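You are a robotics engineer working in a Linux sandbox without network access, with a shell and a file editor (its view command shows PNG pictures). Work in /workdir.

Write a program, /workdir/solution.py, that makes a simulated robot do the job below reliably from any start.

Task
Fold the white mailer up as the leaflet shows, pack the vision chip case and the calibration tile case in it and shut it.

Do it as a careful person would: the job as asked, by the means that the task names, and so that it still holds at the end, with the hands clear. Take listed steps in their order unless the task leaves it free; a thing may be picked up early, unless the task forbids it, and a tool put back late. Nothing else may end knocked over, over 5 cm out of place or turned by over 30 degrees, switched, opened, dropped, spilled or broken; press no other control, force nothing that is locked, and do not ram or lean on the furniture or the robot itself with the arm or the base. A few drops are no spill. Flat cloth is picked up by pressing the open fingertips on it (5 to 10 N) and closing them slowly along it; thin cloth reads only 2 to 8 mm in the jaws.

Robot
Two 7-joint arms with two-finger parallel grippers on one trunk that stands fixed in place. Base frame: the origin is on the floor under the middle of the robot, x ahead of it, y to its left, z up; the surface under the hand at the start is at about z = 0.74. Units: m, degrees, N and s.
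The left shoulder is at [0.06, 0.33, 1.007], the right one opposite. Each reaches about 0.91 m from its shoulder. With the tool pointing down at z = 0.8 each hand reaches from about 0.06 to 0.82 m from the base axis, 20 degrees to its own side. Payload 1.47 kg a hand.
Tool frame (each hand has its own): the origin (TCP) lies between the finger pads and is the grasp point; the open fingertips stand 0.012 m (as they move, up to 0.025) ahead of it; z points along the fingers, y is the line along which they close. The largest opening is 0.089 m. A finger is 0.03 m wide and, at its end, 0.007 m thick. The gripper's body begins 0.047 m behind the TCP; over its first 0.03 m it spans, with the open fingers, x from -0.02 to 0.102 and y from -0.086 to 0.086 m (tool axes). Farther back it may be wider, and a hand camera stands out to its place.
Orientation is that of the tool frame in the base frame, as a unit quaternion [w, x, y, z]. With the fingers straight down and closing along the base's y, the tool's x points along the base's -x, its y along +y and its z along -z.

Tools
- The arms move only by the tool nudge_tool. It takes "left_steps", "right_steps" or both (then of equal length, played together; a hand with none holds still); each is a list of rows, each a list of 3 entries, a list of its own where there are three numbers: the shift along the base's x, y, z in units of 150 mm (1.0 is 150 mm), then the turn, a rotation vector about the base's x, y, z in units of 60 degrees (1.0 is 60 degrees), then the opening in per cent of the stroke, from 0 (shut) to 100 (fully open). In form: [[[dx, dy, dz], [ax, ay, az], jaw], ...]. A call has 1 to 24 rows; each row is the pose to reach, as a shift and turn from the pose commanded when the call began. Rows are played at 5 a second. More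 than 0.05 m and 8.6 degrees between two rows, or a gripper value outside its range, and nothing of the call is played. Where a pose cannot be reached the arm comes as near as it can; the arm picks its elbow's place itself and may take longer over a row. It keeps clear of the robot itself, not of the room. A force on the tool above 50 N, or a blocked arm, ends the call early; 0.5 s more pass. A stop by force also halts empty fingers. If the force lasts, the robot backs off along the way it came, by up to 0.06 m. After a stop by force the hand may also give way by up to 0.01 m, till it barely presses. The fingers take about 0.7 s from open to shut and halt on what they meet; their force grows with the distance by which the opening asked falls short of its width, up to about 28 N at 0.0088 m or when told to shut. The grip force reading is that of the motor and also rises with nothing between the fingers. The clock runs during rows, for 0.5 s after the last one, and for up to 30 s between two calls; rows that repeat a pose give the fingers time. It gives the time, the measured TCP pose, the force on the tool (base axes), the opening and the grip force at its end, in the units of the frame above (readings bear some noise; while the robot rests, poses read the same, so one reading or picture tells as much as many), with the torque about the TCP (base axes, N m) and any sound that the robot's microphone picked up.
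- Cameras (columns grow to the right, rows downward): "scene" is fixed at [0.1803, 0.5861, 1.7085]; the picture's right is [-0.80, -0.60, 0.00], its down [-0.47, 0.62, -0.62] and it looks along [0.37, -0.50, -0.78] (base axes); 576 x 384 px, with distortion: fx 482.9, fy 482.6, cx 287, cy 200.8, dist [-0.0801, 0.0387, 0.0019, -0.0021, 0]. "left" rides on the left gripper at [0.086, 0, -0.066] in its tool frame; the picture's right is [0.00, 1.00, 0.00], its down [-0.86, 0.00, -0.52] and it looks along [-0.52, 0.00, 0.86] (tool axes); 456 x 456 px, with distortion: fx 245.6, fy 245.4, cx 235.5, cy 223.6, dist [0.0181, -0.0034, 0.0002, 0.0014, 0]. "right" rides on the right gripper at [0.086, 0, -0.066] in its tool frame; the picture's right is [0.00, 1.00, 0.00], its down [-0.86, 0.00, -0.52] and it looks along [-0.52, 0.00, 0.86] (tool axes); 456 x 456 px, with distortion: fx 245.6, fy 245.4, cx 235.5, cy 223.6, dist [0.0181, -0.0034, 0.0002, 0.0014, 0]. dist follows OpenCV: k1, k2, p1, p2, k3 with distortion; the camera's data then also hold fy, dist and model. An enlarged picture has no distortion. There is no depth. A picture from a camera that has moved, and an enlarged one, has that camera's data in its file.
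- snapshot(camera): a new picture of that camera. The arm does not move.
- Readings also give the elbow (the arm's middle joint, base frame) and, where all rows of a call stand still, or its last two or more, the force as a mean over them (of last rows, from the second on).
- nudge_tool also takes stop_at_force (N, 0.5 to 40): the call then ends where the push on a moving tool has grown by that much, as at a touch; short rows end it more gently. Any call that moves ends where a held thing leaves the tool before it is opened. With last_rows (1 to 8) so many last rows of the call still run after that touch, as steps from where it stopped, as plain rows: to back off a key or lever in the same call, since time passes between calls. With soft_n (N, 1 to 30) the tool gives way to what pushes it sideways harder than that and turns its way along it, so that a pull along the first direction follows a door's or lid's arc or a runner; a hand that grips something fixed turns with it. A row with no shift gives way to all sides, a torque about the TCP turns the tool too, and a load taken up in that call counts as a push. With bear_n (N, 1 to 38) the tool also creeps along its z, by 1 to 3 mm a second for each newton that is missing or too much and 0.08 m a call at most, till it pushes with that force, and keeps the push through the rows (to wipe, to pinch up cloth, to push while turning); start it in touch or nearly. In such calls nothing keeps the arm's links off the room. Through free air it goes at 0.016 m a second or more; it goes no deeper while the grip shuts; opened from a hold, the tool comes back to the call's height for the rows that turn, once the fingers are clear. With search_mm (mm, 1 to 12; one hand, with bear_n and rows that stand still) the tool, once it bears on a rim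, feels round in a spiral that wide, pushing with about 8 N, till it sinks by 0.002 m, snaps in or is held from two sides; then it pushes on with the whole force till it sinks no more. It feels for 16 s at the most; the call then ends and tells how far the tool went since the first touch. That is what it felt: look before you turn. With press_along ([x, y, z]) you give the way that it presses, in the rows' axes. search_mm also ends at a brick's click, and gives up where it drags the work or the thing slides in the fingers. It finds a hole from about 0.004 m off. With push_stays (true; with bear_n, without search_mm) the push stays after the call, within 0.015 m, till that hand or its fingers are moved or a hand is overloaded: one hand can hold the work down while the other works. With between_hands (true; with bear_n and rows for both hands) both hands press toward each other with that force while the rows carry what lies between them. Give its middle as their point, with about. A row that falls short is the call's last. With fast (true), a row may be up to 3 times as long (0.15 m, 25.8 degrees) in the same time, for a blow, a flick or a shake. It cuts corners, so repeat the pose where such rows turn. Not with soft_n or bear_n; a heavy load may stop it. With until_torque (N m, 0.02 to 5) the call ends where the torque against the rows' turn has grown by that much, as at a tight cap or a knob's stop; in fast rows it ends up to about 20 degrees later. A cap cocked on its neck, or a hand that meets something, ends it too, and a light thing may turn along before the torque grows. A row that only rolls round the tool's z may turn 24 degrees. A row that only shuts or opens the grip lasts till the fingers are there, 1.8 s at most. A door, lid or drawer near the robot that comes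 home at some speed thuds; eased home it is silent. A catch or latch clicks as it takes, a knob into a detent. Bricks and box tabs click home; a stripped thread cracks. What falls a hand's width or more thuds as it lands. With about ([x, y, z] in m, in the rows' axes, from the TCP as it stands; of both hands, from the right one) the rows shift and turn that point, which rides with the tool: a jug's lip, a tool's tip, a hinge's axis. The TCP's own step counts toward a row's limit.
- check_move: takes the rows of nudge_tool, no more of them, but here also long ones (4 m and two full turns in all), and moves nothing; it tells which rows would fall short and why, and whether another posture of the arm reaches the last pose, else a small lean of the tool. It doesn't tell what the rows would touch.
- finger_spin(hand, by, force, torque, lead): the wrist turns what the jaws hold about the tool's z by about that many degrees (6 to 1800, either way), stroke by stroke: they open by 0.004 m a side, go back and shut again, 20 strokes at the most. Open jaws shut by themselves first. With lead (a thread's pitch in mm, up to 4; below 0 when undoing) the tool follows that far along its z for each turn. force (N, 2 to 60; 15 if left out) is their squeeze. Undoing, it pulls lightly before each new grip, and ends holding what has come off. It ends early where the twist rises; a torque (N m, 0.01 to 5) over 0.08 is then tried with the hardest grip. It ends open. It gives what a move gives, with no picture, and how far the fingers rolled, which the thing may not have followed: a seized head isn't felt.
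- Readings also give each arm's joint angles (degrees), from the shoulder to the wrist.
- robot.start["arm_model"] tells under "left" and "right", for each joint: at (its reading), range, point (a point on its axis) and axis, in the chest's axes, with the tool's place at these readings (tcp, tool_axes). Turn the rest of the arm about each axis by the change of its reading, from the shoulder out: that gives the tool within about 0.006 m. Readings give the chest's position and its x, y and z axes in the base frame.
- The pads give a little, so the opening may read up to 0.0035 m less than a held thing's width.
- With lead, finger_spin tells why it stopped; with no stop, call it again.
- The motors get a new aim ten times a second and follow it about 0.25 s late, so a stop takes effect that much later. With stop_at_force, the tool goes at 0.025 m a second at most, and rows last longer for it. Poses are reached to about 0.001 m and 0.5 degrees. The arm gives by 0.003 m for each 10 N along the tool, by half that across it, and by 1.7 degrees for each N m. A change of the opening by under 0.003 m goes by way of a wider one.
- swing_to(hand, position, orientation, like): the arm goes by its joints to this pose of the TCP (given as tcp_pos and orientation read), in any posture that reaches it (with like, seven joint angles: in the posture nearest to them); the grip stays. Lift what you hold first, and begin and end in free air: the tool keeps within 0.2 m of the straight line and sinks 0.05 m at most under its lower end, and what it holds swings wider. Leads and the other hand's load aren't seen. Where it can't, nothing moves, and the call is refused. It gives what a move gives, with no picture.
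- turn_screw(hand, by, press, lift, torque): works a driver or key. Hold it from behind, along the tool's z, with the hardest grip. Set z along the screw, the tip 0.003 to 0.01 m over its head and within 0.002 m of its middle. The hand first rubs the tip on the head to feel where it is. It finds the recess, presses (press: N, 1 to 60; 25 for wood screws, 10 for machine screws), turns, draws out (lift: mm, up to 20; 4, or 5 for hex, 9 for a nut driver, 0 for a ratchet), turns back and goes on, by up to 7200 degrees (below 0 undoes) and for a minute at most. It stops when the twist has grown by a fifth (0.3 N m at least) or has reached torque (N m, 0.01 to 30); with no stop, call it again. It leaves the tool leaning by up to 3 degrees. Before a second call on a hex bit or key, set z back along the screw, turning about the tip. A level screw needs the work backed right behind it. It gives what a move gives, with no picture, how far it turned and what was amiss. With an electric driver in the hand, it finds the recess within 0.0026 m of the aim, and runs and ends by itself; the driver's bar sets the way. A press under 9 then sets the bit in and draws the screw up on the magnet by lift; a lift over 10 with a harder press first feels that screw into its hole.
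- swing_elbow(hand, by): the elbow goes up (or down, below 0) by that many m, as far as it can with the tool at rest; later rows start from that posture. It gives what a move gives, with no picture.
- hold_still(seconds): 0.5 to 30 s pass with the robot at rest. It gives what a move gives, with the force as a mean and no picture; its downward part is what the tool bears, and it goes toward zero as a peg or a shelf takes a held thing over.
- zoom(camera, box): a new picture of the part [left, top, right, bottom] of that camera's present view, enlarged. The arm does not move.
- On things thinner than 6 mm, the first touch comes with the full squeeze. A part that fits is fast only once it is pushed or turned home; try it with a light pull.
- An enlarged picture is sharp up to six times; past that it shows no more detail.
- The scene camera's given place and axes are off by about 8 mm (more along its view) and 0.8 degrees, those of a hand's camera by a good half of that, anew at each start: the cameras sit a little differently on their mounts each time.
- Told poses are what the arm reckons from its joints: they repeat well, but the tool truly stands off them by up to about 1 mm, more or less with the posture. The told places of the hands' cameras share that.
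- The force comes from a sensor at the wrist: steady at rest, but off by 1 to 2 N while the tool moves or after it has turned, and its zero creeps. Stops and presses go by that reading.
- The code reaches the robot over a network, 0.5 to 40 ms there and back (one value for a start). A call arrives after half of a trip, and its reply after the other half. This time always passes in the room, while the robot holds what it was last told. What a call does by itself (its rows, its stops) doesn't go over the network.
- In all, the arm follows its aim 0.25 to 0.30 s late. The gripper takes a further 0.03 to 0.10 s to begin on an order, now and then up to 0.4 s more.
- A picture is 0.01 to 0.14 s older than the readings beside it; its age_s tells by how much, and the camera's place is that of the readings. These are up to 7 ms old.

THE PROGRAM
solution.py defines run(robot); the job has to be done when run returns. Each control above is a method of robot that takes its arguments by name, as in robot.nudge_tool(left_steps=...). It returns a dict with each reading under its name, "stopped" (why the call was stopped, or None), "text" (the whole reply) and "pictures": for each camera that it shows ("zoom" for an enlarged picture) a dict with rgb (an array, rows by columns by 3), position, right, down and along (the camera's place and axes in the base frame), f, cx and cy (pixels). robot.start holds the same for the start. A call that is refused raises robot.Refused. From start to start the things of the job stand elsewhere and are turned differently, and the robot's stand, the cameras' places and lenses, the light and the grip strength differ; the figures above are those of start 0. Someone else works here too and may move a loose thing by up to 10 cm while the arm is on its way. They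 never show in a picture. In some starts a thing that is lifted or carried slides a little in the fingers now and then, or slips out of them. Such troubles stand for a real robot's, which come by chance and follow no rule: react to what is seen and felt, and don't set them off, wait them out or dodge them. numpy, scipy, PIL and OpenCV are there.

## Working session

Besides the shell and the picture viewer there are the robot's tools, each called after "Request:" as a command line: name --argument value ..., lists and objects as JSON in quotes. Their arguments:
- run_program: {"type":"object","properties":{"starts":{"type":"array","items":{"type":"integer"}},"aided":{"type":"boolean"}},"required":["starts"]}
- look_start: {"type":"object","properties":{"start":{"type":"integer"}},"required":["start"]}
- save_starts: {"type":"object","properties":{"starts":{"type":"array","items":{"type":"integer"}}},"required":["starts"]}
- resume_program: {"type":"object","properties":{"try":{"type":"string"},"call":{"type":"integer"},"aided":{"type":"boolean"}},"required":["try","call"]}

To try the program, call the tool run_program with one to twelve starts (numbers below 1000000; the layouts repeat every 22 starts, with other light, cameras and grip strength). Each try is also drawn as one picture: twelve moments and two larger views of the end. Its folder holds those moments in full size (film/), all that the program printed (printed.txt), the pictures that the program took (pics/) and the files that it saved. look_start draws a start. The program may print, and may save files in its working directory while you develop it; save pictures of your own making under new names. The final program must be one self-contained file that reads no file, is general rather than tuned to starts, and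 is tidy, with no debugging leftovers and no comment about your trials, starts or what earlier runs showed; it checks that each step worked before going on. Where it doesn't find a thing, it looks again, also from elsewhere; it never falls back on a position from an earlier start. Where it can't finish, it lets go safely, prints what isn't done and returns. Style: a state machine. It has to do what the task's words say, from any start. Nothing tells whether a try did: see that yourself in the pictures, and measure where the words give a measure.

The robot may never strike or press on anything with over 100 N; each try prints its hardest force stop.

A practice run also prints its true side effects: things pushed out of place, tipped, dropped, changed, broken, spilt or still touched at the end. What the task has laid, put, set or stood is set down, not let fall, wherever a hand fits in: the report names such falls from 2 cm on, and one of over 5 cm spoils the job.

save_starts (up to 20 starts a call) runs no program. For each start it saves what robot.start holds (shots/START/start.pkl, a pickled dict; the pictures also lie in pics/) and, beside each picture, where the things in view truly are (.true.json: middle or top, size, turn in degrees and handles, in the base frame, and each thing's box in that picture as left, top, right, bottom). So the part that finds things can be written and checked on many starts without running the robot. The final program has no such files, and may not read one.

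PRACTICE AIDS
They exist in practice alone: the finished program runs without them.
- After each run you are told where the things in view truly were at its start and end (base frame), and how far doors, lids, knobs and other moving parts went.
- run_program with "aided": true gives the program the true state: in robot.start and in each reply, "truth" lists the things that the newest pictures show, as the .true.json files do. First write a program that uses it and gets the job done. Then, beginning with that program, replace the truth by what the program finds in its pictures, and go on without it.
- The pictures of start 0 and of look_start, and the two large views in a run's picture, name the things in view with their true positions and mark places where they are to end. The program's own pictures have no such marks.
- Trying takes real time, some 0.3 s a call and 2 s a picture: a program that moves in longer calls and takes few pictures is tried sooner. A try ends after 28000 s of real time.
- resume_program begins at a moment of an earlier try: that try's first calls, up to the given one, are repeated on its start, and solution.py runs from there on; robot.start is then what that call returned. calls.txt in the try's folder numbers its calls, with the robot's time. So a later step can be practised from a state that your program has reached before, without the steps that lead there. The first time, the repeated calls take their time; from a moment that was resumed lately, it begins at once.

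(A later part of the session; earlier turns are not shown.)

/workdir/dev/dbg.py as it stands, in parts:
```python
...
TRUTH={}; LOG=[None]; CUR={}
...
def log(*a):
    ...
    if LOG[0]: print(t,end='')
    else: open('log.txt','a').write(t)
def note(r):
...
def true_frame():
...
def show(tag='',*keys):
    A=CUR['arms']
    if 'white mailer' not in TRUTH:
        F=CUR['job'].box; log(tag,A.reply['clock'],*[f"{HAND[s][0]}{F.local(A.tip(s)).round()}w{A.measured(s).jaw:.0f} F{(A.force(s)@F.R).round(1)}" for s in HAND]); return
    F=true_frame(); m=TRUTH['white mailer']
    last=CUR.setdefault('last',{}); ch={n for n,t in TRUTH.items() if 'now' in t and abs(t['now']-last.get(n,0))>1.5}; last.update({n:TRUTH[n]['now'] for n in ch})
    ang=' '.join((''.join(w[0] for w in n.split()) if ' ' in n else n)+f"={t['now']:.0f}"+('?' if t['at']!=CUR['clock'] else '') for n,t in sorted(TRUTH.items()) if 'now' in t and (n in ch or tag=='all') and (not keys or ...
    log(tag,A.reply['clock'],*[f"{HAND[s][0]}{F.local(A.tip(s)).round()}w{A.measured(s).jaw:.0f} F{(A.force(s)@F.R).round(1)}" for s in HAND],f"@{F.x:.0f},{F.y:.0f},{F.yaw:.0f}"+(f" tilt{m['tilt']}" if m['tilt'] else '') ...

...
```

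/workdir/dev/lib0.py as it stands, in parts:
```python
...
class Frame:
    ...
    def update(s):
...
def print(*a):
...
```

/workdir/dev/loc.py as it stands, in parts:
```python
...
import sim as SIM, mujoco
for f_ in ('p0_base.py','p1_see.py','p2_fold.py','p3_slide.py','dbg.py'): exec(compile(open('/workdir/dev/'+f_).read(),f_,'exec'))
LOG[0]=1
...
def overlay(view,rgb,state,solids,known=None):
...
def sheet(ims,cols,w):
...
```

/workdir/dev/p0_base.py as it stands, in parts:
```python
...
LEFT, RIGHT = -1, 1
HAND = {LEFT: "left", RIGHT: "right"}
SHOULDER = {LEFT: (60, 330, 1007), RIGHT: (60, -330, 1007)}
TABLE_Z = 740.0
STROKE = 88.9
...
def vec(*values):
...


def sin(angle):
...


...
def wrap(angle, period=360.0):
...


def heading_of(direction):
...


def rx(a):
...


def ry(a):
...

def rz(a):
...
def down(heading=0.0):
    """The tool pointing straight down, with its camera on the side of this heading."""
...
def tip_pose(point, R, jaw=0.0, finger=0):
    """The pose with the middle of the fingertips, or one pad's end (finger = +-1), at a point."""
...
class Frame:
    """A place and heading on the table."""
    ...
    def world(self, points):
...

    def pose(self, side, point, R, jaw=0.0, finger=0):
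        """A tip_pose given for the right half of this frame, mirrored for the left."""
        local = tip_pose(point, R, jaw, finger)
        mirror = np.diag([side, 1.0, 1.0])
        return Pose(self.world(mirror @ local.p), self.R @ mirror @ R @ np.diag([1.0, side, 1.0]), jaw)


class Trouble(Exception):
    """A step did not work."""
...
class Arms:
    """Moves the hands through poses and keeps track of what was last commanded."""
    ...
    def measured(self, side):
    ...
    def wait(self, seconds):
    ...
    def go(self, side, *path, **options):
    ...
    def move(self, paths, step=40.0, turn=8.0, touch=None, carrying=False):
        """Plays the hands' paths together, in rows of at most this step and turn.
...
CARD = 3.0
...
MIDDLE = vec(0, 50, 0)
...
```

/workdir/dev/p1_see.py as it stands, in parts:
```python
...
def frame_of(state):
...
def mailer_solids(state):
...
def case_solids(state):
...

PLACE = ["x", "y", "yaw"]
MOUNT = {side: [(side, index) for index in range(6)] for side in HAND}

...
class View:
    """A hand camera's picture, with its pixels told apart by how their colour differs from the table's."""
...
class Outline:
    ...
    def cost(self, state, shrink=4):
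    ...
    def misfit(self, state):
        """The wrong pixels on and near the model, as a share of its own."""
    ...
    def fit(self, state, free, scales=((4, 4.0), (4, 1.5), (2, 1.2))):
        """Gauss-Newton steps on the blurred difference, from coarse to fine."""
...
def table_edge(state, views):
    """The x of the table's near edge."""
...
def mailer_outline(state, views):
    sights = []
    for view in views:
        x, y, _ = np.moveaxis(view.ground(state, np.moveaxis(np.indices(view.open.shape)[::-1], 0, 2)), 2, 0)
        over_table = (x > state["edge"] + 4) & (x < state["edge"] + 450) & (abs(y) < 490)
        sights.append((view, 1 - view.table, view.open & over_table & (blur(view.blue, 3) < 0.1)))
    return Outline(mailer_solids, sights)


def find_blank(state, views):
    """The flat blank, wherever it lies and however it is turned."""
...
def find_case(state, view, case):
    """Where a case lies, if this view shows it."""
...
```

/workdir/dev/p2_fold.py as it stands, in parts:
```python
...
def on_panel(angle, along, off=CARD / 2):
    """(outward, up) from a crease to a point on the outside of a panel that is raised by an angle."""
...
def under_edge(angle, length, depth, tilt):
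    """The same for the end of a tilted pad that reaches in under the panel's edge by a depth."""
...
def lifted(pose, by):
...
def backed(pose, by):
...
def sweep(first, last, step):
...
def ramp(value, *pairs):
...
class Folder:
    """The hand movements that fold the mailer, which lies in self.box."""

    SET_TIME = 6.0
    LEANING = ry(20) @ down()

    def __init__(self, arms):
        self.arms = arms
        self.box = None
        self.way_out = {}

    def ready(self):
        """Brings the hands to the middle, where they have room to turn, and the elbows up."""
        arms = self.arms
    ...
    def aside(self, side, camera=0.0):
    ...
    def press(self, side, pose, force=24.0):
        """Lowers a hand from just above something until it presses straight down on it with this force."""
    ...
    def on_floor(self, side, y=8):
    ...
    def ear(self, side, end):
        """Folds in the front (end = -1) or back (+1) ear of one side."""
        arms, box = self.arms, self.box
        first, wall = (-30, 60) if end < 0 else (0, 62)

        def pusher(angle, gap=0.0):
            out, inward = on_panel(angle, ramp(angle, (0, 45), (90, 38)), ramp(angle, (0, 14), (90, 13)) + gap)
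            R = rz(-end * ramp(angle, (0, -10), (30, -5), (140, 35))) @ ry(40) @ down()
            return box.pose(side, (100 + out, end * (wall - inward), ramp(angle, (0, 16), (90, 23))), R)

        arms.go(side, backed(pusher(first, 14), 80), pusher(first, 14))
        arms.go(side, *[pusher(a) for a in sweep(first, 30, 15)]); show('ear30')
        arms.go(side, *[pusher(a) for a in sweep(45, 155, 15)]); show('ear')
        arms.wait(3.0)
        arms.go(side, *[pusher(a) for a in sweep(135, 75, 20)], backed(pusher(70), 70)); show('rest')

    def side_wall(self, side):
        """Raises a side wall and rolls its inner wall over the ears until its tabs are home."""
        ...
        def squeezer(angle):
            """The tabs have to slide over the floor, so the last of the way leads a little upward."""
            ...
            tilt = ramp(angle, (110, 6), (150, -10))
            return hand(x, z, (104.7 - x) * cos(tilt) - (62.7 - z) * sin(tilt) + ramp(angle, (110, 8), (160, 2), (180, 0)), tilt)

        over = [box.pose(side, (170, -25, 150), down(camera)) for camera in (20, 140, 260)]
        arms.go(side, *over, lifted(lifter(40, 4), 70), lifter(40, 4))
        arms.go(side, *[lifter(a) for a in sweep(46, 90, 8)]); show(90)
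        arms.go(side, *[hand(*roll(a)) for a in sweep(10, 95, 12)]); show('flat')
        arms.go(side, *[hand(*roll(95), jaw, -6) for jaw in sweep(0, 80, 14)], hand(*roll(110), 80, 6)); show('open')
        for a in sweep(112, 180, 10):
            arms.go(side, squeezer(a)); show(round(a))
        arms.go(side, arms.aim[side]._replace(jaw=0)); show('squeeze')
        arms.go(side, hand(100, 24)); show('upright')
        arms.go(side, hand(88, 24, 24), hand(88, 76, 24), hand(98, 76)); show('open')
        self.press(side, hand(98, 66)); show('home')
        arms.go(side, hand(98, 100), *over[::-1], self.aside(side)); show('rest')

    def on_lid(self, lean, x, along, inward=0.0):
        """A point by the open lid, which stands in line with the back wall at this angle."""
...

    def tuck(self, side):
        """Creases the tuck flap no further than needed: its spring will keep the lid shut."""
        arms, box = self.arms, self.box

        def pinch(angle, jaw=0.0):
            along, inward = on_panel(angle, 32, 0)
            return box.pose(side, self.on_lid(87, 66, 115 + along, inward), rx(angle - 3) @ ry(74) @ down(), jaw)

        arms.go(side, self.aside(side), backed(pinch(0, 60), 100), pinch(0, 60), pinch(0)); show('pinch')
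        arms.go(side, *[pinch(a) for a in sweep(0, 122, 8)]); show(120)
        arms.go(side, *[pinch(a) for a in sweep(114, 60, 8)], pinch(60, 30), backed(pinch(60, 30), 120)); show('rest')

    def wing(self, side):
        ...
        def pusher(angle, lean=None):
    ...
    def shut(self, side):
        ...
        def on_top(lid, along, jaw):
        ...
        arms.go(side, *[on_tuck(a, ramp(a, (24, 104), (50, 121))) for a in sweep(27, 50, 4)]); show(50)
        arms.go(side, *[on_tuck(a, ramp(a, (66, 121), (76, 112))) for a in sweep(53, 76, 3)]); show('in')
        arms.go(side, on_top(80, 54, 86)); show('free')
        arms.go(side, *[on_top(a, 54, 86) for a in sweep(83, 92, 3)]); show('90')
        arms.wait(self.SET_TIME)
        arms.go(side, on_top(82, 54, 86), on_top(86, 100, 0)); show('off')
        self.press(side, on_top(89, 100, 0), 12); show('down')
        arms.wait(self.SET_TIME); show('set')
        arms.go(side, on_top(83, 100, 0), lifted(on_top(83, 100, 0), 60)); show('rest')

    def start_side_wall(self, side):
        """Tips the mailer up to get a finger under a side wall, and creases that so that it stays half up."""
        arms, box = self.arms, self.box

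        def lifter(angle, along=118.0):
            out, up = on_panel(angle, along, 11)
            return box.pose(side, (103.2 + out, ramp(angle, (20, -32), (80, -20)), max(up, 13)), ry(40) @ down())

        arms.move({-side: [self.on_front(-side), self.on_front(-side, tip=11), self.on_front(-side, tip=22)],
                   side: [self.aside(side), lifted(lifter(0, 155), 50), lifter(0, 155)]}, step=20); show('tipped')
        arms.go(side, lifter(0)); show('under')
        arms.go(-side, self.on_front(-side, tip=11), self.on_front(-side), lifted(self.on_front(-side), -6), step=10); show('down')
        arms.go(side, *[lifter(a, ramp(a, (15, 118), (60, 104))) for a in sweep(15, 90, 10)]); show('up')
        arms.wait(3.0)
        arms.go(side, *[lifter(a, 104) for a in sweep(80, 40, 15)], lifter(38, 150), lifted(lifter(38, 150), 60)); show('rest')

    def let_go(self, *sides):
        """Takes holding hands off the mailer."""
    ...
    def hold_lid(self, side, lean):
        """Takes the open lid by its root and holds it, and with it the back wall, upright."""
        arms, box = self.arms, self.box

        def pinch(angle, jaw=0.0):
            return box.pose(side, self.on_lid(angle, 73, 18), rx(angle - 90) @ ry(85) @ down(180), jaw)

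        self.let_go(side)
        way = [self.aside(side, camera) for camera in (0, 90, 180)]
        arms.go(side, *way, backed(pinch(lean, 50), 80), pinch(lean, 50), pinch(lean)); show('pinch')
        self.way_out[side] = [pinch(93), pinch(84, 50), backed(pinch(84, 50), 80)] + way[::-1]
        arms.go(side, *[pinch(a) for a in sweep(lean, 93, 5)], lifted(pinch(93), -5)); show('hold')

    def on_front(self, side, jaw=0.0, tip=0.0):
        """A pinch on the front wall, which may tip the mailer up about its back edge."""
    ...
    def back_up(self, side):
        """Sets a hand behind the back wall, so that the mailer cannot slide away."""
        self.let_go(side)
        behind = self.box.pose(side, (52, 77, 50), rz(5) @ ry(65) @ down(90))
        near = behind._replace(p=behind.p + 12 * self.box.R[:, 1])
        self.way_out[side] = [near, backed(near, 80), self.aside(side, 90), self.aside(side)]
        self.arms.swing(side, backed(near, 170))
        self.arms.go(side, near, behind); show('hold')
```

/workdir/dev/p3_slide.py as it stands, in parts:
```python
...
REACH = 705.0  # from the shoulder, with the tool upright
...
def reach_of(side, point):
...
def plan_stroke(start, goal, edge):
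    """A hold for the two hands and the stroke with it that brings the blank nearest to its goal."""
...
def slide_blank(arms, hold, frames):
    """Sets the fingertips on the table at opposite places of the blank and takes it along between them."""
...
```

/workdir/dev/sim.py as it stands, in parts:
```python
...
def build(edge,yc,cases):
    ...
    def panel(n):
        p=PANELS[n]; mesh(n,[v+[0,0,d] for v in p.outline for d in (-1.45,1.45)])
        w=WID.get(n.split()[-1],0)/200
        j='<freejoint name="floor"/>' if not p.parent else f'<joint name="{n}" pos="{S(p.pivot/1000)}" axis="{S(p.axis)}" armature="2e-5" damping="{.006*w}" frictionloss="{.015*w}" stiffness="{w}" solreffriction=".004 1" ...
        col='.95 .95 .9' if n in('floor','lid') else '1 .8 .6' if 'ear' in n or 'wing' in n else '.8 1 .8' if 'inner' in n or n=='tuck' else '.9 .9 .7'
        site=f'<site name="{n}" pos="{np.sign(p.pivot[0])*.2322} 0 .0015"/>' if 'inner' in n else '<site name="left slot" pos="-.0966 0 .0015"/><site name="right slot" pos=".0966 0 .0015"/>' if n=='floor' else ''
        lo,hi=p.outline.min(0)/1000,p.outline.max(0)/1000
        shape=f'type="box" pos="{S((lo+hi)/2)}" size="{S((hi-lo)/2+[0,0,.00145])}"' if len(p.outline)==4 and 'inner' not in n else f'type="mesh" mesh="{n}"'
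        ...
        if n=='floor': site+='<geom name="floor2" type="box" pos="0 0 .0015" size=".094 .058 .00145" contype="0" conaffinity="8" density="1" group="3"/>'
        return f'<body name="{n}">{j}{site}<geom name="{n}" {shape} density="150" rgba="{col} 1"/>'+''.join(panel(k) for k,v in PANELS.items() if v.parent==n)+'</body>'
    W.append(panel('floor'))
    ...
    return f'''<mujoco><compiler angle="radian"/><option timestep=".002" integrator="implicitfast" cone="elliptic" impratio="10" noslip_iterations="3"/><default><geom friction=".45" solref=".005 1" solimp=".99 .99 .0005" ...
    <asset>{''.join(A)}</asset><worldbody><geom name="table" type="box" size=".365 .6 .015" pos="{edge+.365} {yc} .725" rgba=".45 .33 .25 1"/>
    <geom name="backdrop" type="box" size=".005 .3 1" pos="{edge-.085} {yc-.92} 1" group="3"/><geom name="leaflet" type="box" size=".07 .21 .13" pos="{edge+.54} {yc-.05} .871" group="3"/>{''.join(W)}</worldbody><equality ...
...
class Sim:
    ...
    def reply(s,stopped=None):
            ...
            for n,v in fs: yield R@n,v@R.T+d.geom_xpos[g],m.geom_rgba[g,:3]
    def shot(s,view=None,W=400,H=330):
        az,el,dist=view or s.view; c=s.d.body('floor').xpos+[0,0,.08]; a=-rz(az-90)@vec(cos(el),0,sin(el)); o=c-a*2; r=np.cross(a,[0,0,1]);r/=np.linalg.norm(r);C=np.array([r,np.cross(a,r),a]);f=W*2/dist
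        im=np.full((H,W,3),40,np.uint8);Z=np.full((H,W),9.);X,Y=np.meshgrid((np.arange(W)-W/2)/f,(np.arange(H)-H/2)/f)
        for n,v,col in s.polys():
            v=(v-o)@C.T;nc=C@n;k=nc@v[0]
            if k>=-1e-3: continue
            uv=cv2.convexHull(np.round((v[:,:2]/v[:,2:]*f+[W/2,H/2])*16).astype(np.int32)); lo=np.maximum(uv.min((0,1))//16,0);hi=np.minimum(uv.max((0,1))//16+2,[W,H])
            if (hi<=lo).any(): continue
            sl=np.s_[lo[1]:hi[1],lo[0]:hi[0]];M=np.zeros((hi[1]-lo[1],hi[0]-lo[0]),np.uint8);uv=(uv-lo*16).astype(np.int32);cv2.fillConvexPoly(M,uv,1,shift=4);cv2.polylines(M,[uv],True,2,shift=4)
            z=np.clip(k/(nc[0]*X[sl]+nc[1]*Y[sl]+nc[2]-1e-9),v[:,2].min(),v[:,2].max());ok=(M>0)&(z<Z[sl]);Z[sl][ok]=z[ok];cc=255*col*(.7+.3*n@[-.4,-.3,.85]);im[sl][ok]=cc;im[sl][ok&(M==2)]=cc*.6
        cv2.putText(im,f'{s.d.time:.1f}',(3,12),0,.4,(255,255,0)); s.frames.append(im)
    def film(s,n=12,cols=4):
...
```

```bash
cd /workdir && python3 - <<'E'
s=open('dev/p1_see.py').read()
s=s.replace('''        if x < state["edge"] or not np.allclose(sorted(sides), sorted(case.size[:2]), rtol=0.55) \\
                or view.marks[seen > 0].mean() < case.marks:''','''        if not 0 < x - state["edge"] < FREE_DEPTH or view.marks[seen > 0].mean() < case.marks \\
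                or not np.allclose(sorted(sides), sorted(case.size[:2]), rtol=0.55):''')
s=s.replace('''(x < state["edge"] + 450)''','''(x < state["edge"] + FREE_DEPTH)''')
s=s.replace('''PLACE = ["x", "y", "yaw"]
''','''# A "state" is a dict of what is known: the table's edge, a thing's place, its creases, the cameras' mounts.
PLACE = ["x", "y", "yaw"]
FREE_DEPTH = 450.0  # of the table in front of the leaflet
''')
s+='''def lookout(side, x=550.0, out=360.0, height=320.0, camera=90.0):
    """A pose from which a hand looks down and across the table."""
    return tip_pose((x, -side * out, TABLE_Z + height), down(-side * camera))


class Eyes:
    """Looks with the hand cameras and keeps the state."""

    def __init__(self, arms):
        self.arms = arms
        self.state = {}
        self.latest = None

    def view(self, side, *path):
        path = path or [self.arms.aim[side]]
        self.arms.go(side, *path, path[-1], path[-1])
        picture = self.arms.robot.snapshot(camera=HAND[side])["pictures"][HAND[side]]
        self.latest = View(side, picture, self.arms.measured(side).jaw)
        return self.latest

    def survey(self):
        """Finds the table's edge and the blank, and from several views of it how the cameras sit."""
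        self.arms.move({side: [lookout(side)] for side in HAND})
        far, near = [self.view(side) for side in HAND], []
        state = {"edge": table_edge({}, far)}
        x = min(state["edge"] + 170, 600)
        for side in HAND:
            near += [self.view(side, lookout(side, x, 90, 280)), self.view(side, lookout(side, x - 60, -40, 270, -130))]
            self.arms.go(side, lookout(side))
        outline = mailer_outline(state, near + far)
        state = outline.fit(find_blank(state, near[::2]), PLACE + MOUNT[LEFT] + MOUNT[RIGHT])
        if outline.misfit(state) > 0.03:
            raise Trouble("the flat mailer is not to be seen")
        self.state = {**state, "edge": table_edge(state, far)}

    def mailer(self, view, creases):
        """Brings the mailer's place and these creases up to date; tells whether the view shows it."""
        outline = mailer_outline(self.state, [view])

        def settle(state):
            state = outline.fit(state, PLACE, [(4, 4.0)])
            for name, likely in creases.items():
                state = min(({**state, name: angle} for angle in (likely, *range(0, 106, 15))),
                            key=lambda guess: outline.cost(guess, 2) + 0.5 * abs(guess[name] - likely))
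            return outline.fit(state, PLACE + list(creases), [(4, 1.5), (2, 1.2)])

        state = settle({**self.state, **creases})
        if outline.misfit(state) > 0.03:
            shifts = itertools.product(range(-120, 121, 40), range(-120, 121, 40), range(-40, 41, 20))
            guesses = [{**self.state, **{key: self.state[key] + by for key, by in zip(PLACE, shift)}} for shift in shifts]
            state = min([state] + [settle(guess) for guess in sorted(guesses, key=outline.cost)[:3]], key=outline.cost)
        seen(view, state, outline, creases)
        if outline.misfit(state) > 0.1:
            return False
        self.state = state
        return True

    def case(self, case):
        """Looks for a case from one place after another."""
        edge = self.state["edge"]
        spots = [(550, 360), (min(edge + 300, 620), 260), (edge + 70, 200), (550, 430)]
        for side in (case.side, -case.side):
            for spot in spots:
                frame = find_case(self.state, self.view(side, lookout(side, *spot)), case)
                if frame:
                    return frame
            self.arms.go(side, lookout(side))
        raise Trouble(f"the {case.name} is not to be seen")


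'''
s=s.replace("        seen(view, state, outline, creases)\n","        show_fit(view, state, outline, creases)\n")
open('dev/p1_see.py','w').write(s)
E
python3 dev/rep.py p2_fold.py <<'E'
    def back_wall(self, overhang, begun=0.0):
        """Levers the blank up by its overhanging front to get a finger under the lid, then swings that over."""
        arms, box = self.arms, self.box
        slant = rx(45) @ down(180)
        holder = box.pose(LEFT, (10, -27, CARD + 3), slant)
        lever = box.pose(LEFT, (30, -98, CARD + 3), slant)

        def lifter(angle, x=68.0, jaw=48.0):
            R = rz(ramp(angle, (25, 0), (75, 70), (110, 80))) @ ry(ramp(angle, (25, 62), (80, 15), (130, 0))) \
                @ rx(ramp(angle, (8, 10), (30, 22))) @ down(90)
            below = ramp(angle, (8, 11), (30, 15), (80, 2))
            out, up = on_panel(angle, ramp(angle, (25, 200), (80, 186)), below)
            return box.pose(RIGHT, (x - ramp(angle, (25, 0), (80, 6)), 59 + out, CARD / 2 + up), R, jaw, 1)

        first = max(8, begun)
        arms.move({LEFT: [self.aside(LEFT), lifted(lever, 80), lifted(lever, 6)],
                   RIGHT: [self.aside(RIGHT), lifted(lifter(first, 96), 80), lifter(first, 96)]})
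        if begun < 8:
            arms.go(LEFT, lifted(lever, -2 - (overhang - 8) * sin(15)), step=3); show('seesaw')
        arms.go(RIGHT, lifter(first), step=8); show('under')
        arms.go(LEFT, lifted(lever, 6), step=4)
        arms.go(LEFT, lifted(holder, 16))
        self.press(LEFT, holder, 33); show('hold')
        arms.go(RIGHT, *[lifter(a) for a in sweep(first + 6, 137, 6)]); show(137)
        arms.wait(self.SET_TIME)
        arms.go(RIGHT, *[lifter(a, jaw=56) for a in sweep(137, 70, 10)], lifted(lifter(70, jaw=56), 70)); show('rest')
        self.way_out = {LEFT: [lifted(holder, 34), box.pose(LEFT, (150, -80, 90), down(100)), self.aside(LEFT)],
                        RIGHT: [box.pose(RIGHT, (200, 100, 270), down(170), 34),
                                box.pose(RIGHT, (230, -30, 230), down(60)), self.aside(RIGHT)]}

    def front_wall(self):
        """Hooks a finger under the overhanging front wall and lays it far enough over to stay upright."""
        arms, box = self.arms, self.box
        holder = box.pose(LEFT, (36, 12, CARD + 5), ry(20) @ down())

        def lifter(angle, length=60.0):
            tilt = ramp(angle, (20, 38), (90, 22))
            out, up = under_edge(angle, length, 12, tilt)
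            return box.pose(RIGHT, (65, -59 - out, CARD / 2 + up), rx(tilt) @ down(180), 34, -1)

        self.way_out[LEFT] = [lifted(holder, 15), box.pose(LEFT, (36, 0, 100), ry(20) @ down()), self.aside(LEFT)]
        turning = [self.aside(RIGHT, camera) for camera in (0, 90, 180)]
        arms.go(RIGHT, *turning, box.pose(RIGHT, (180, -130, 120), rx(20) @ down(180), 34))
        arms.move({LEFT: self.way_out[LEFT][::-1], RIGHT: [lifted(lifter(0, 76), 40)]})
        self.press(LEFT, holder, 28); show('hold')
        arms.go(RIGHT, lifter(-2, 76), lifter(-2), step=12); show('edge')
        arms.go(RIGHT, *[lifter(a) for a in sweep(8, 60, 10)]); show(60)
        arms.go(RIGHT, *[lifter(a) for a in sweep(70, 140, 10)])
        arms.go(RIGHT, *[lifter(a) for a in sweep(141, 161, 0.9)]); show(162)
        arms.wait(self.SET_TIME)
        arms.go(RIGHT, *[lifter(a) for a in sweep(150, 80, 15)], lifted(lifter(80), 40)); show('rest')
        arms.go(RIGHT, *turning[::-1])

    def pinch(self, side, pose, what):
        """Leads the open fingers over a panel, feeling their way, and shuts them on it."""
        arms = self.arms
        arms.go(side, backed(pose(46), 78), backed(pose(46), 36))
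        if arms.go(side, pose(46), touch=8):
            raise Trouble(f"the fingers met something on their way to the {what}")
        arms.go(side, pose(0), pose(0), pose(0)); show('pinch')
        if not 1.2 < arms.measured(side).jaw < 8:
            raise Trouble(f"the {what} is not between the fingers")

    def hold_lid(self, side, lean):
        """Takes the open lid by its root and holds it, and with it the back wall, upright."""
        arms, box = self.arms, self.box

        def on_root(angle, jaw=0.0):
            return box.pose(side, self.on_lid(angle, 73, 18), rx(angle - 90) @ ry(85) @ down(180), jaw)

        turning = [self.aside(side, camera) for camera in (0, 90, 180)]
        arms.go(side, *turning)
        self.pinch(side, lambda jaw: on_root(lean, jaw), "lid")
        self.way_out[side] = [on_root(93), on_root(84, 50), backed(on_root(84, 50), 80)] + turning[::-1]
        arms.go(side, *[on_root(a) for a in sweep(lean, 93, 5)], lifted(on_root(93), -5)); show('hold')

    def hold_front(self, side, goal):
        """Takes the mailer by its front wall, slides it to a goal and holds it down."""
        self.pinch(side, lambda jaw: self.on_front(side, jaw), "front wall")
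        self.box = goal
        self.way_out[side] = [self.on_front(side), self.on_front(side, 30), backed(self.on_front(side, 30), 75), self.aside(side)]
        self.arms.move({side: [self.on_front(side), lifted(self.on_front(side), -6)], -side: [self.aside(-side)]}, step=10); show('hold')

    def retreat(self):
        """Gets both hands clear from wherever a step has left them."""
        arms = self.arms
        self.way_out = {}
        loose = {side: arms.measured(side)._replace(jaw=min(STROKE, arms.measured(side).jaw + 14)) for side in HAND}
        low = [side for side in HAND if loose[side].p[2] < TABLE_Z + 270]
        for side in low:
            arms.go(side, loose[side], loose[side], backed(loose[side], 80), step=15)
        for side in low:
            arms.go(side, arms.aim[side]._replace(p=vec(500, arms.aim[side].p[1] - side * 60, TABLE_Z + 300)))
        self.ready()
E
python3 - <<'E'
import re
s=open('/workdir/dev/p2_fold.py').read()
s=re.sub(r'    def on_floor.*?\n\n','',s,1,flags=re.S).replace("    LEANING = ry(20) @ down()\n","")
s=s.replace('''        def pinch(angle, jaw=0.0):
            along, inward = on_panel(angle, 32, 0)''','''        def on_flap(angle, jaw=0.0):
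            along, inward = on_panel(angle, 32, 0)''')
s=s.replace('''        arms.go(side, self.aside(side), backed(pinch(0, 60), 100), pinch(0, 60), pinch(0)); show('pinch')
        arms.go(side, *[pinch(a) for a in sweep(0, 122, 8)]); show(120)
        arms.go(side, *[pinch(a) for a in sweep(114, 60, 8)], pinch(60, 30), backed(pinch(60, 30), 120)); show('rest')
''','''        self.pinch(side, lambda jaw: on_flap(begun, 1.3 * jaw), "tuck flap")
        arms.go(side, *[on_flap(a) for a in sweep(begun, 122, 8)]); show(120)
        arms.go(side, *[on_flap(a) for a in sweep(114, 60, 8)], on_flap(60, 30), backed(on_flap(60, 30), 120), self.aside(side)); show('rest')
''').replace("def tuck(self, side):","def tuck(self, side, begun=0.0):")
s=s.replace('''backed(pusher(70), 70)); show('rest')''','''backed(pusher(70), 70), self.aside(side)); show('rest')''')
s=s.replace('''        self.let_go(side)
        behind =''','''        behind =''')
s=s.replace('''lifted(on_top(83, 100, 0), 60)); show('rest')''','''lifted(on_top(83, 100, 0), 60), self.aside(side, 180), self.aside(side)); show('rest')''')
s=s.replace('''lifted(lifter(38, 150), 60)); show('rest')''','''lifted(lifter(38, 150), 60), self.aside(side)); show('rest')''')
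s=s.replace('''        for a in sweep(112, 180, 10):
            arms.go(side, squeezer(a)); show(round(a))
''','''        for angle in sweep(112, 180, 10):
            arms.go(side, squeezer(angle))
''')
open('/workdir/dev/p2_fold.py','w').write(s)
E
cat >> dev/p3_slide.py <<'E'
def draw_near(arms, side, point):
    """Lays the fingertips of the outstretched hand on a thing and draws it toward the robot."""
    R = rz(heading_of(point - SHOULDER[side])) @ ry(-35) @ down(side * 90)
    pose = tip_pose(point + (0, 0, 4), R)
    arms.go(side, backed(pose, 120), lifted(pose, 15))
    if not arms.go(side, lifted(pose, -6), touch=2, step=3):
        raise Trouble("there was nothing under the fingers")
    pressing = lifted(arms.measured(side), -2)._replace(jaw=0); show('on')
    drawn = pressing._replace(p=pressing.p - (np.clip(reach_of(side, point) - REACH + 40, 70, 200), 0, 0))
    arms.go(side, pressing, drawn, step=8); show('drawn')
    arms.go(side, lifted(drawn, 30), backed(lifted(drawn, 30), 120))


E
cat > dev/p4_pack.py <<'E'
# ---------------------------------------------------------------- the cases

class Packer:
    """Picks up and sets down the cases, each with the hand on its own side."""

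    GRIP_Z = 5.5

    def __init__(self, arms, eyes):
        self.arms, self.eyes = arms, eyes
        self.held = None

    def around(self, case, frame, jaw=STROKE):
        heading = case.side * 70 + wrap(frame.yaw - case.side * 70, 180)
        return tip_pose(frame.origin + (0, 0, self.GRIP_Z), down(heading), jaw)

    def pick(self, case, frame):
        arms, side, width = self.arms, case.side, case.size[1]
        for _ in range(6):
            if reach_of(side, frame.origin) > REACH:
                draw_near(arms, side, frame.origin + (12, 0, case.size[2]))
            else:
                pose = self.around(case, frame)
                arms.go(side, lifted(pose, 90), lifted(pose, 20))
                blocked = arms.go(side, pose, touch=5)
                now = None if blocked else find_case(self.eyes.state, self.eyes.view(side), case); show_case(case, now)
                if now and now.near(frame, 15, 15, period=180):
                    grip = self.around(case, now, width)._replace(jaw=0)
                    arms.go(side, self.around(case, now), grip, grip, grip); show('grip')
                    if abs(arms.measured(side).jaw - width) < 5:
                        self.held = case
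                        return
                opened = arms.aim[side]._replace(jaw=STROKE)
                arms.go(side, opened, lifted(opened, 90))
            frame = self.eyes.case(case)
        raise Trouble(f"the {case.name} could not be picked up")

    def set_down(self, depth):
        """Lowers the held case until it stands, and lets go of it."""
        arms, case = self.arms, self.held
        self.held = None
        if arms.measured(case.side).jaw > case.size[2] / 2:
            arms.go(case.side, lifted(arms.aim[case.side], -depth), touch=4, carrying=True); show('down')
            opened = arms.measured(case.side)._replace(jaw=case.size[1] + 7)
            arms.go(case.side, opened, opened, opened, lifted(opened, 20), lifted(opened, 95)); show('off')

    def put_aside(self, case, frame, spot):
        self.pick(case, frame)
        low = lifted(self.arms.aim[case.side], 9)
        self.arms.go(case.side, low, low._replace(p=vec(*spot, low.p[2])), step=25, carrying=True)
        self.set_down(13)

    def pack(self, case, frame, box):
        arms, side = self.arms, case.side

        def carried(x, y, height, camera=270):
            return box.pose(side, (x, y, self.GRIP_Z + height), down(camera), case.size[1])._replace(jaw=0)

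        self.pick(case, frame)
        x, y, _ = box.local(arms.aim[side].p)
        low = lifted(arms.aim[side], 12)
        wide = low._replace(p=carried(max(275, abs(x)), y, 12).p)
        arms.go(side, low, wide, carried(275, -15, 12), carried(215, -15, 12), carried(195, -15, 80),
                carried(35, -15, 80), carried(35, 3, 74), carrying=True); show('over')
        self.set_down(76)
        arms.go(side, box.pose(side, (215, -30, 130), down(260)))


E
cat > dev/p5_job.py <<'E'
# ---------------------------------------------------------------- the job

Stage = namedtuple("Stage", "name act done creases")


class Job:
    """A state machine: it stays in a stage until a look at the result shows that the stage is done."""

    TRIES = 4

    def __init__(self, robot):
        self.troubles = (Trouble, robot.Refused)
        self.arms = Arms(robot)
        self.eyes = Eyes(self.arms)
        self.folder = Folder(self.arms)
        self.packer = Packer(self.arms, self.eyes)
        self.has_room = False
        self.latched = set()

    def stages(self):
        def folding(name, act, least, **loose):
            creases = {**loose, **{crease: likely for crease, (likely, _) in least.items()}}
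            return Stage(name, act, lambda: all(self.angle(crease) > low for crease, (_, low) in least.items()), creases)

        def ears(side):
            return folding(f"fold the {HAND[side]} ears in", lambda: self.fold_ears(side),
                           {f"{HAND[side]} {end} ear": (86, 45) for end in ("front", "back")}, back=72, front=90)

        def wall_up(side):
            return folding(f"raise the {HAND[side]} side wall", lambda: self.raise_side_wall(side),
                           {f"{HAND[side]} outer": (48, 36)}, back=78, front=90)

        def wall_in(side):
            return Stage(f"roll the {HAND[side]} inner wall in", lambda: self.roll_side_wall(side),
                         lambda: side in self.latched and self.angle(f"{HAND[side]} outer") > 75,
                         {"back": 84, f"{HAND[side]} outer": 90})

        def wing(side):
            return folding(f"fold the {HAND[side]} lid wing", lambda: self.fold_wing(side),
                           {f"{HAND[side]} wing": (90, 80)}, back=88, lid=0)

        def packing(case):
            return Stage(f"pack the {case.name}", lambda: self.pack(case), lambda: self.is_packed(case), {"back": 84})

        return [
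            Stage("find the mailer", self.survey, lambda: bool(self.eyes.state), None),
            Stage("move the cases out of the way", self.make_room, lambda: self.has_room, None),
            folding("raise the back wall", self.raise_back_wall, {"back": (72, 58)}),
            folding("raise the front wall", self.raise_front_wall, {"front": (90, 78)}, back=72),
            ears(LEFT), ears(RIGHT), wall_up(RIGHT), wall_in(RIGHT), wall_up(LEFT), wall_in(LEFT),
            *map(packing, CASES),
            folding("fold the tuck flap", self.fold_tuck, {"tuck": (59, 35)}, back=86),
            wing(LEFT), wing(RIGHT),
            folding("shut the lid", self.shut, {"tuck": (88, 70), "lid": (90, 84)}),
        ]

    def run(self):
        stages, tries = self.stages(), 0
        while stages and tries < self.TRIES:
            stage = stages[0]; log('==', stage.name)
            if not self.attempt(stage.act):
                self.attempt(self.back_off)
            if stage.creases is not None and self.attempt(lambda: self.look(stage.creases)) and stage.done() \
                    or stage.creases is None and stage.done():
                stages, tries = stages[1:], 0
            else:
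                tries += 1
        self.attempt(lambda: self.arms.move({side: [lookout(side, 500, 330)] for side in HAND}))
        if stages:
            print("Not done: " + "; ".join(stage.name for stage in stages) + ".")
        else:
            print("The mailer is folded, packed and shut.")

    def attempt(self, action):
        try:
            action()
            self.folder.let_go()
        except self.troubles as trouble:
            print(f"Trouble: {trouble}"); log('TROUBLE', trouble)
            return False
        return True

    def back_off(self):
        if self.packer.held:
            self.packer.set_down(100)
        self.folder.retreat()

    def angle(self, crease):
        return self.eyes.state.get(crease, 0.0)

    def look(self, creases):
        """Measures the mailer from above, with the other hand and from its new place if need be."""
        arms, eyes, folder = self.arms, self.eyes, self.folder
        for side in (LEFT, RIGHT, LEFT):
            box = folder.box
            eyes.state.update(x=box.x, y=box.y, yaw=box.yaw)
            x, y, _ = box.world(MIDDLE)
            above = Frame(min(x - 50, 580), y, -90).pose(side, (0, -86, 285), rx(22) @ down(90))
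            before = arms.aim[side]
            found = eyes.mailer(eyes.view(side, above), creases)
            folder.box = frame_of(eyes.state)
            if found and folder.box.near(box, 40, 25):
                return arms.go(side, before)
            arms.move({hand: [lookout(hand)] for hand in HAND})
        raise Trouble("the mailer is not to be seen")

    def place(self, y):
        """Where the mailer is worked on once its front wall is up."""
        return Frame(max(self.eyes.state["edge"] + 88, 490), y, -90)

    def hold(self, side, y):
        self.arms.move({hand: [self.folder.aside(hand)] for hand in HAND})
        self.folder.hold_front(side, self.place(y))

    def survey(self):
        self.folder.ready()
        self.eyes.survey()
        self.folder.box = frame_of(self.eyes.state); show_fit(None, self.eyes.state, None, ['edge'])

    def make_room(self):
        edge = self.eyes.state["edge"]
        for case in CASES:
            out = -case.side
            needed = min(max(out * self.folder.box.world(MIDDLE)[1] + 295, out * FOLDING_Y + 335), 420)
            frame = self.eyes.case(case); show_case(case, frame)
            if out * frame.y < needed:
                self.packer.put_aside(case, frame, (min(edge + 200, 620), out * (needed + 20)))
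                if out * self.eyes.case(case).y < needed:
                    raise Trouble(f"the {case.name} is still in the way")
        self.has_room = True

    def lay_out(self, creases):
        """Brings the blank to the table's edge, with its front wall jutting out toward the robot."""
        edge = self.eyes.state["edge"]
        goal = Frame(edge + 75, FOLDING_Y, -90)
        for _ in range(8):
            box = self.folder.box
            if box.near(goal, 30, 3) and abs(box.x - goal.x) < 6:
                return
            stroke = plan_stroke(box, goal, edge)
            if stroke:
                slide_blank(self.arms, *stroke)
                self.folder.box = stroke[1][-1]
            else:
                draw_near(self.arms, LEFT if box.y > 0 else RIGHT, box.world(MIDDLE) + (0, 0, CARD))
            self.arms.move({side: [lookout(side, 520, 300, 200)] for side in HAND})
            self.look(creases)
        raise Trouble("the blank does not come to lie at the table's edge")

    def raise_back_wall(self):
        self.lay_out({})
        self.folder.back_wall(120 - (self.folder.box.x - self.eyes.state["edge"]), self.angle("back"))

    def raise_front_wall(self):
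        self.lay_out({"back": 72})
        self.folder.front_wall()
        self.folder.let_go()
        self.look({"back": 72, "front": 90})
        self.hold(RIGHT, FOLDING_Y)

    def fold_ears(self, side):
        self.hold(-side, FOLDING_Y)
        for end in (-1, 1):
            self.folder.ear(side, end)

    def raise_side_wall(self, side):
        self.hold(-side, FOLDING_Y)
        self.folder.start_side_wall(side)

    def roll_side_wall(self, side):
        if self.latched:
            self.hold(-side, FOLDING_Y)
        else:
            self.folder.hold_lid(-side, self.angle("back"))
        self.arms.heard = ""
        self.eyes.state.update({f"{HAND[side]} top": 87, f"{HAND[side]} inner": 93})
        self.folder.side_wall(side)
        if "click" in self.arms.heard:
            self.latched.add(side)

    def is_packed(self, case):
        """Whether the latest look shows the case on the mailer's floor, clear of where the lid's flaps go."""
        frame = find_case(self.eyes.state, self.eyes.latest, case); show_case(case, frame)
        if not frame:
            return False
        corners = self.folder.box.local(case_solids({"size": case.size, **vars(frame)})[0])
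        return abs(corners[:, 0]).max() < 87 and -51 < corners[:, 1].min() and corners[:, 1].max() < 62

    def pack(self, case):
        self.packer.pack(case, self.eyes.case(case), self.folder.box)
        self.arms.go(case.side, *[self.folder.aside(case.side, camera) for camera in (180, 90, 0)])

    def fold_tuck(self):
        self.hold(RIGHT, SHUTTING_Y)
        self.folder.tuck(LEFT, self.angle("tuck"))

    def fold_wing(self, side):
        self.hold(-side, SHUTTING_Y)
        self.folder.wing(side)

    def shut(self):
        self.folder.back_up(RIGHT)
        self.folder.shut(LEFT)


def run(robot):
    Job(robot).run()
E
sed -i 's/^Stage = namedtuple.*/FOLDING_Y, SHUTTING_Y = 20.0, 150.0  # the lid is worked on farther left, where the right forearm has room\n&/' dev/p5_job.py
python3 dev/rep.py p0_base.py <<'E'
    def local(self, points):
        return (np.asarray(points, float) - self.origin) @ self.R

    def near(self, other, distance, angle, period=360.0):
        return np.linalg.norm(self.origin - other.origin) < distance and abs(wrap(self.yaw - other.yaw, period)) < angle
E
grep -n "def near" -B6 -A4 dev/p0_base.py; grep -n "^    def \|^def \|^class " dev/p2_fold.py | tr '\n' ' '
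```

```text
added pinch
added retreat
added near
233-
234-    def relative(self, side, pose):
235-        start = self.aim[side]
236-        return [((pose.p - start.p) / 150).tolist(), (turn_between(start.R, pose.R) / 60).tolist(),
237-                float(np.clip(100 * pose.jaw / STROKE, 0, 100))]
238-
239:    def nearest_on(self, side, path):
240-        here = self.measured(side).p
241-        near = []
242-        for a, b in zip(path, path[1:]):
243-            along = b.p - a.p
--
288-MIDDLE = vec(0, 50, 0)
289-
290-Case = namedtuple("Case", "name side size colour marks")
291-CASES = [Case("vision chip case", LEFT, (85, 48, 18), "blue", 0.0),
292-         Case("calibration tile case", RIGHT, (70, 52, 18), "black", 0.12)]
293-
294:    def near(self, other, distance, angle, period=360.0):
295-        return np.linalg.norm(self.origin - other.origin) < distance and abs(wrap(self.yaw - other.yaw, period)) < angle
296-
297-
3:def on_panel(angle, along, off=CARD / 2): 8:def under_edge(angle, length, depth, tilt): 13:def lifted(pose, by): 17:def backed(pose, by): 21:def sweep(first, last, step): 25:def ramp(value, *pairs): 29:class Folder: 34:    def __init__(self, arms): 39:    def ready(self): 49:    def aside(self, side, camera=0.0): 52:    def press(self, side, pose, force=24.0): 69:    def back_wall(self, overhang, begun=0.0): 99:    def front_wall(self): 122:    def ear(self, side, end): 138:    def side_wall(self, side): 174:    def on_lid(self, lean, x, along, inward=0.0): 179:    def tuck(self, side, begun=0.0): 191:    def wing(self, side): 213:    def shut(self, side): 244:    def start_side_wall(self, side): 260:    def let_go(self, *sides): 266:    def hold_lid(self, side, lean): 279:    def on_front(self, side, jaw=0.0, tip=0.0): 284:    def hold_front(self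, side, goal): 291:    def back_up(self, side): 299:    def pinch(self, side, pose, what): 309:    def retreat(self): <stdin>:3: DeprecationWarning: 'count' is passed as positional argument
```

```bash
cd /workdir && python3 - <<'E'
s=open('dev/p0_base.py').read()
i=s.index("    def near(self, other"); near=s[i:].rstrip()+"\n"; s=s[:i].rstrip()+"\n\n\n"
s=s.replace("    def pose(self, side, point",near+"\n    def pose(self, side, point")
open('dev/p0_base.py','w').write(s)
s=open('dev/sim.py').read()
s=s.replace("if v.parent==n)","if v.parent==n and 'tab' not in k)").replace('<geom name="table" type="box"','<geom name="table" priority="1" type="box"').replace('rgba=".45 .33 .25 1"','rgba=".42 .35 .305 1"')
s=s.replace('''    def shot(s,view=None,W=400,H=330):
''','''    def snapshot(s,camera):
        t=s.d.site(camera+'tcp'); R=t.xmat.reshape(3,3); o=t.xpos+R@[.086,0,-.066]; C=np.array([[0,1,0],[-.855,0,-.518],[-.518,0,.855]])@R.T
        im=s.shot(W=456,H=456,cam=(o,C,245.6,camera)); r=s.reply()
        return {'truth':r['truth'],'pictures':{camera:dict(rgb=im,position=o,right=C[0],down=C[1],along=C[2],f=245.6,fy=245.6,cx=228,cy=228,dist=[0]*5)}}
    def shot(s,view=None,W=400,H=330,cam=None):
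''').replace('''        im=np.full((H,W,3),40,np.uint8)''','''        if cam: o,C,f,_=cam
        im=np.full((H,W,3),40,np.uint8)''').replace('''            if k>=-1e-3: continue
''','''            if k>=-1e-3 or v[:,2].max()<.05: continue
            if v[:,2].min()<.05:
                a,b=v[v[:,2]>=.05],v[v[:,2]<.05]; v=np.vstack([a]+[p+(q-p)*(.05-p[2])/(q[2]-p[2]) for p in a for q in b])
''').replace("im[sl][ok&(M==2)]=cc*.6","im[sl][ok&(M==2)]=cc*(1 if cam else .6)").replace("        cv2.putText(im,f'{s.d.time","        if cam: return im\n        cv2.putText(im,f'{s.d.time")
open('dev/sim.py','w').write(s)
E
grep -n "cases.items" dev/sim.py | cut -c1-400; cat >> dev/dbg.py <<'E'

def show_fit(view,state,outline,creases):
    CUR['n']=CUR.get('n',0)+1; ab=lambda n:''.join(w[0] for w in n.split()) if ' ' in n else n
    if view and not LOG[0]: pickle.dump({'pic':CUR['pic'],'side':view.side,'jaw':CUR['jaw'],'state':state,'creases':creases,'truth':dict(TRUTH)},open(f"look{CUR['n']:02}.pkl",'wb'))
    T='white mailer' in TRUTH and true_frame()
    log(f" look{CUR['n']}",CUR['clock'],vec(*[state[k] for k in PLACE]),*(['err',vec(state['x']-T.x,state['y']-T.y,wrap(state['yaw']-T.yaw))] if T else []),'mis%.3f'%outline.misfit(state) if outline else '',
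        *[f"{ab(n)}={state[n]:.0f}"+(f"/{TRUTH[n]['now']:.0f}" if n in TRUTH else '') for n in creases])
def show_case(case,frame):
    CUR['n']=CUR.get('n',0)+1; t=TRUTH.get(case.name)
    if not LOG[0]: pickle.dump({'pic':CUR['pic'],'side':CUR['side'],'jaw':CUR['jaw'],'state':CUR['job'].eyes.state,'case':case.name,'truth':dict(TRUTH)},open(f"case{CUR['n']:02}.pkl",'wb'))
    log(f" case{CUR['n']}",case.colour,'mis%.2f'%CUR['misfit'],*([vec(frame.x,frame.y,frame.yaw)] if frame else []),*(['err',vec(frame.x-t['centre'][0]*1000,frame.y-t['centre'][1]*1000,wrap(frame.yaw-t['yaw'],180))] if frame and t else []))
_view=View.__init__
def view_init(self,side,picture,jaw): CUR.update(pic=picture,jaw=jaw,side=side); _view(self,side,picture,jaw)
View.__init__=view_init
class Spy:
    def __init__(s,r): s.r=r
    def __getattr__(s,k): return getattr(s.r,k)
    def snapshot(s,**k): r=s.r.snapshot(**k); note(r); return r
def make_job(robot):
    j=CUR['job']=Job(Spy(robot)); CUR['arms']=j.arms; note(robot.start); return j
def run(robot):
    make_job(robot).run(); show('all')
E
sed -i "s/F=CUR\['job'\].box;/F=CUR['job'].folder.box;/" dev/dbg.py; sed -i "s/'p3_slide.py','dbg.py'/'p3_slide.py','p4_pack.py','p5_job.py','dbg.py'/" dev/loc.py
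```

```text
74:    for n,(sz,(x,y,a)) in cases.items(): W.append(f'<body name="{n}" pos="{x/1000} {y/1000} .749" euler="0 0 {np.radians(a)}"><freejoint name="{n}"/><geom name="{n}" type="box" size="{S(np.array(sz)/2000)}" mass=".04" rgba=".2 .3 .9 1"/></body>')
```

```bash
cd /workdir && python3 - <<'E'
s=open('dev/sim.py').read()
s=s.replace('''mass=".04" rgba=".2 .3 .9 1"/></body>')''','''mass=".04" rgba="{".2 .3 .7" if "chip" in n else ".25 .25 .25"} 1"/>'+''.join(f'<geom name="mark{i}{j}" type="box" size=".0035 .0035 .0002" pos="{i*.008} {j*.008} .0091" mass="0" contype="0" conaffinity="0" rgba=".8 .8 .8 1"/>' for i in range(-3,4) for j in range(-2,2) if (i+j)%2 and 'tile' in n)+'</body>')''')
open('dev/sim.py','w').write(s)
E
cat > /tmp/j.py <<'E'
exec(open('/workdir/dev/loc.py').read())
L={15:(440,18,-93,317,(693,212,-129),(658,-230,-127)),18:(666,-4,129,465,(657,337,-90),(827,-324,167)),8:(570,41,-92,446,(654,415,53),(701,-238,135)),13:(614,-94,119,358,(743,283,0),(454,-493,20))}[int(sys.argv[1])]
T0=time.time(); r=SIM.Sim(x=L[0],y=L[1],yaw=L[2],edge=L[3],cases={c.name:(c.size,p) for c,p in zip(CASES,L[4:])})
if len(sys.argv)<3: show=lambda *a:None
try: run(r)
finally: end(r)
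E
python3 /tmp/j.py 15 > /tmp/15.log 2>&1 & python3 /tmp/j.py 18 > /tmp/18.log 2>&1; wait; cut -c1-200 /tmp/15.log | head -70; cut -c1-200 /tmp/18.log | head -30
```

```text
== find the mailer
Trouble: the flat mailer is not to be seen
TROUBLE the flat mailer is not to be seen
== find the mailer
Trouble: the flat mailer is not to be seen
TROUBLE the flat mailer is not to be seen
== find the mailer
Trouble: the flat mailer is not to be seen
TROUBLE the flat mailer is not to be seen
== find the mailer
Trouble: the flat mailer is not to be seen
TROUBLE the flat mailer is not to be seen
Not done: find the mailer; move the cases out of the way; raise the back wall; raise the front wall; fold the left ears in; fold the right ears in; raise the right side wall; roll the right inner wall
hits {} real 71
{left: (([-56., -15., -11., 95., -2., 76., -83]), ([34., 8., 31., 114., 4., 83., 131])), right: (([2., -30., -55., 95., -22., 76., -150]), ([82., 8., 13., 121., 0., 83., 120]))}
== find the mailer
Trouble: the flat mailer is not to be seen
TROUBLE the flat mailer is not to be seen
== find the mailer
Trouble: the flat mailer is not to be seen
TROUBLE the flat mailer is not to be seen
== find the mailer
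Trouble: the flat mailer is not to be seen
TROUBLE the flat mailer is not to be seen
== find the mailer
Trouble: the flat mailer is not to be seen
TROUBLE the flat mailer is not to be seen
Not done: find the mailer; move the cases out of the way; raise the back wall; raise the front wall; fold the left ears in; fold the right ears in; raise the right side wall; roll the right inner wall
hits {} real 71
{left: (([-56., -15., -12., 69., -9., 76., -88]), ([25., 28., 31., 114., 4., 84., 131])), right: (([2., -30., -55., 69., -22., 76., -150]), ([82., 28., 19., 121., 1., 84., 115]))}
```

```bash
cd /workdir && cat > /tmp/j2.py <<'E'
exec(open('/workdir/dev/loc.py').read())
r=SIM.Sim(x=440,y=18,yaw=-93,edge=317); j=make_job(r); j.folder.ready()
v=j.eyes.view(-1,lookout(-1,490,90,280)); S=dict(x=440,y=18,yaw=-93,edge=317); O=mailer_outline(S,[v]); print(O.misfit(S))
sheet([overlay(v,CUR['pic'],S,mailer_solids(S)),np.uint8(np.dstack([v.table,v.black,v.blue])*255)],2,456)
E
python3 /tmp/j2.py
```

```text
0.4536431
```

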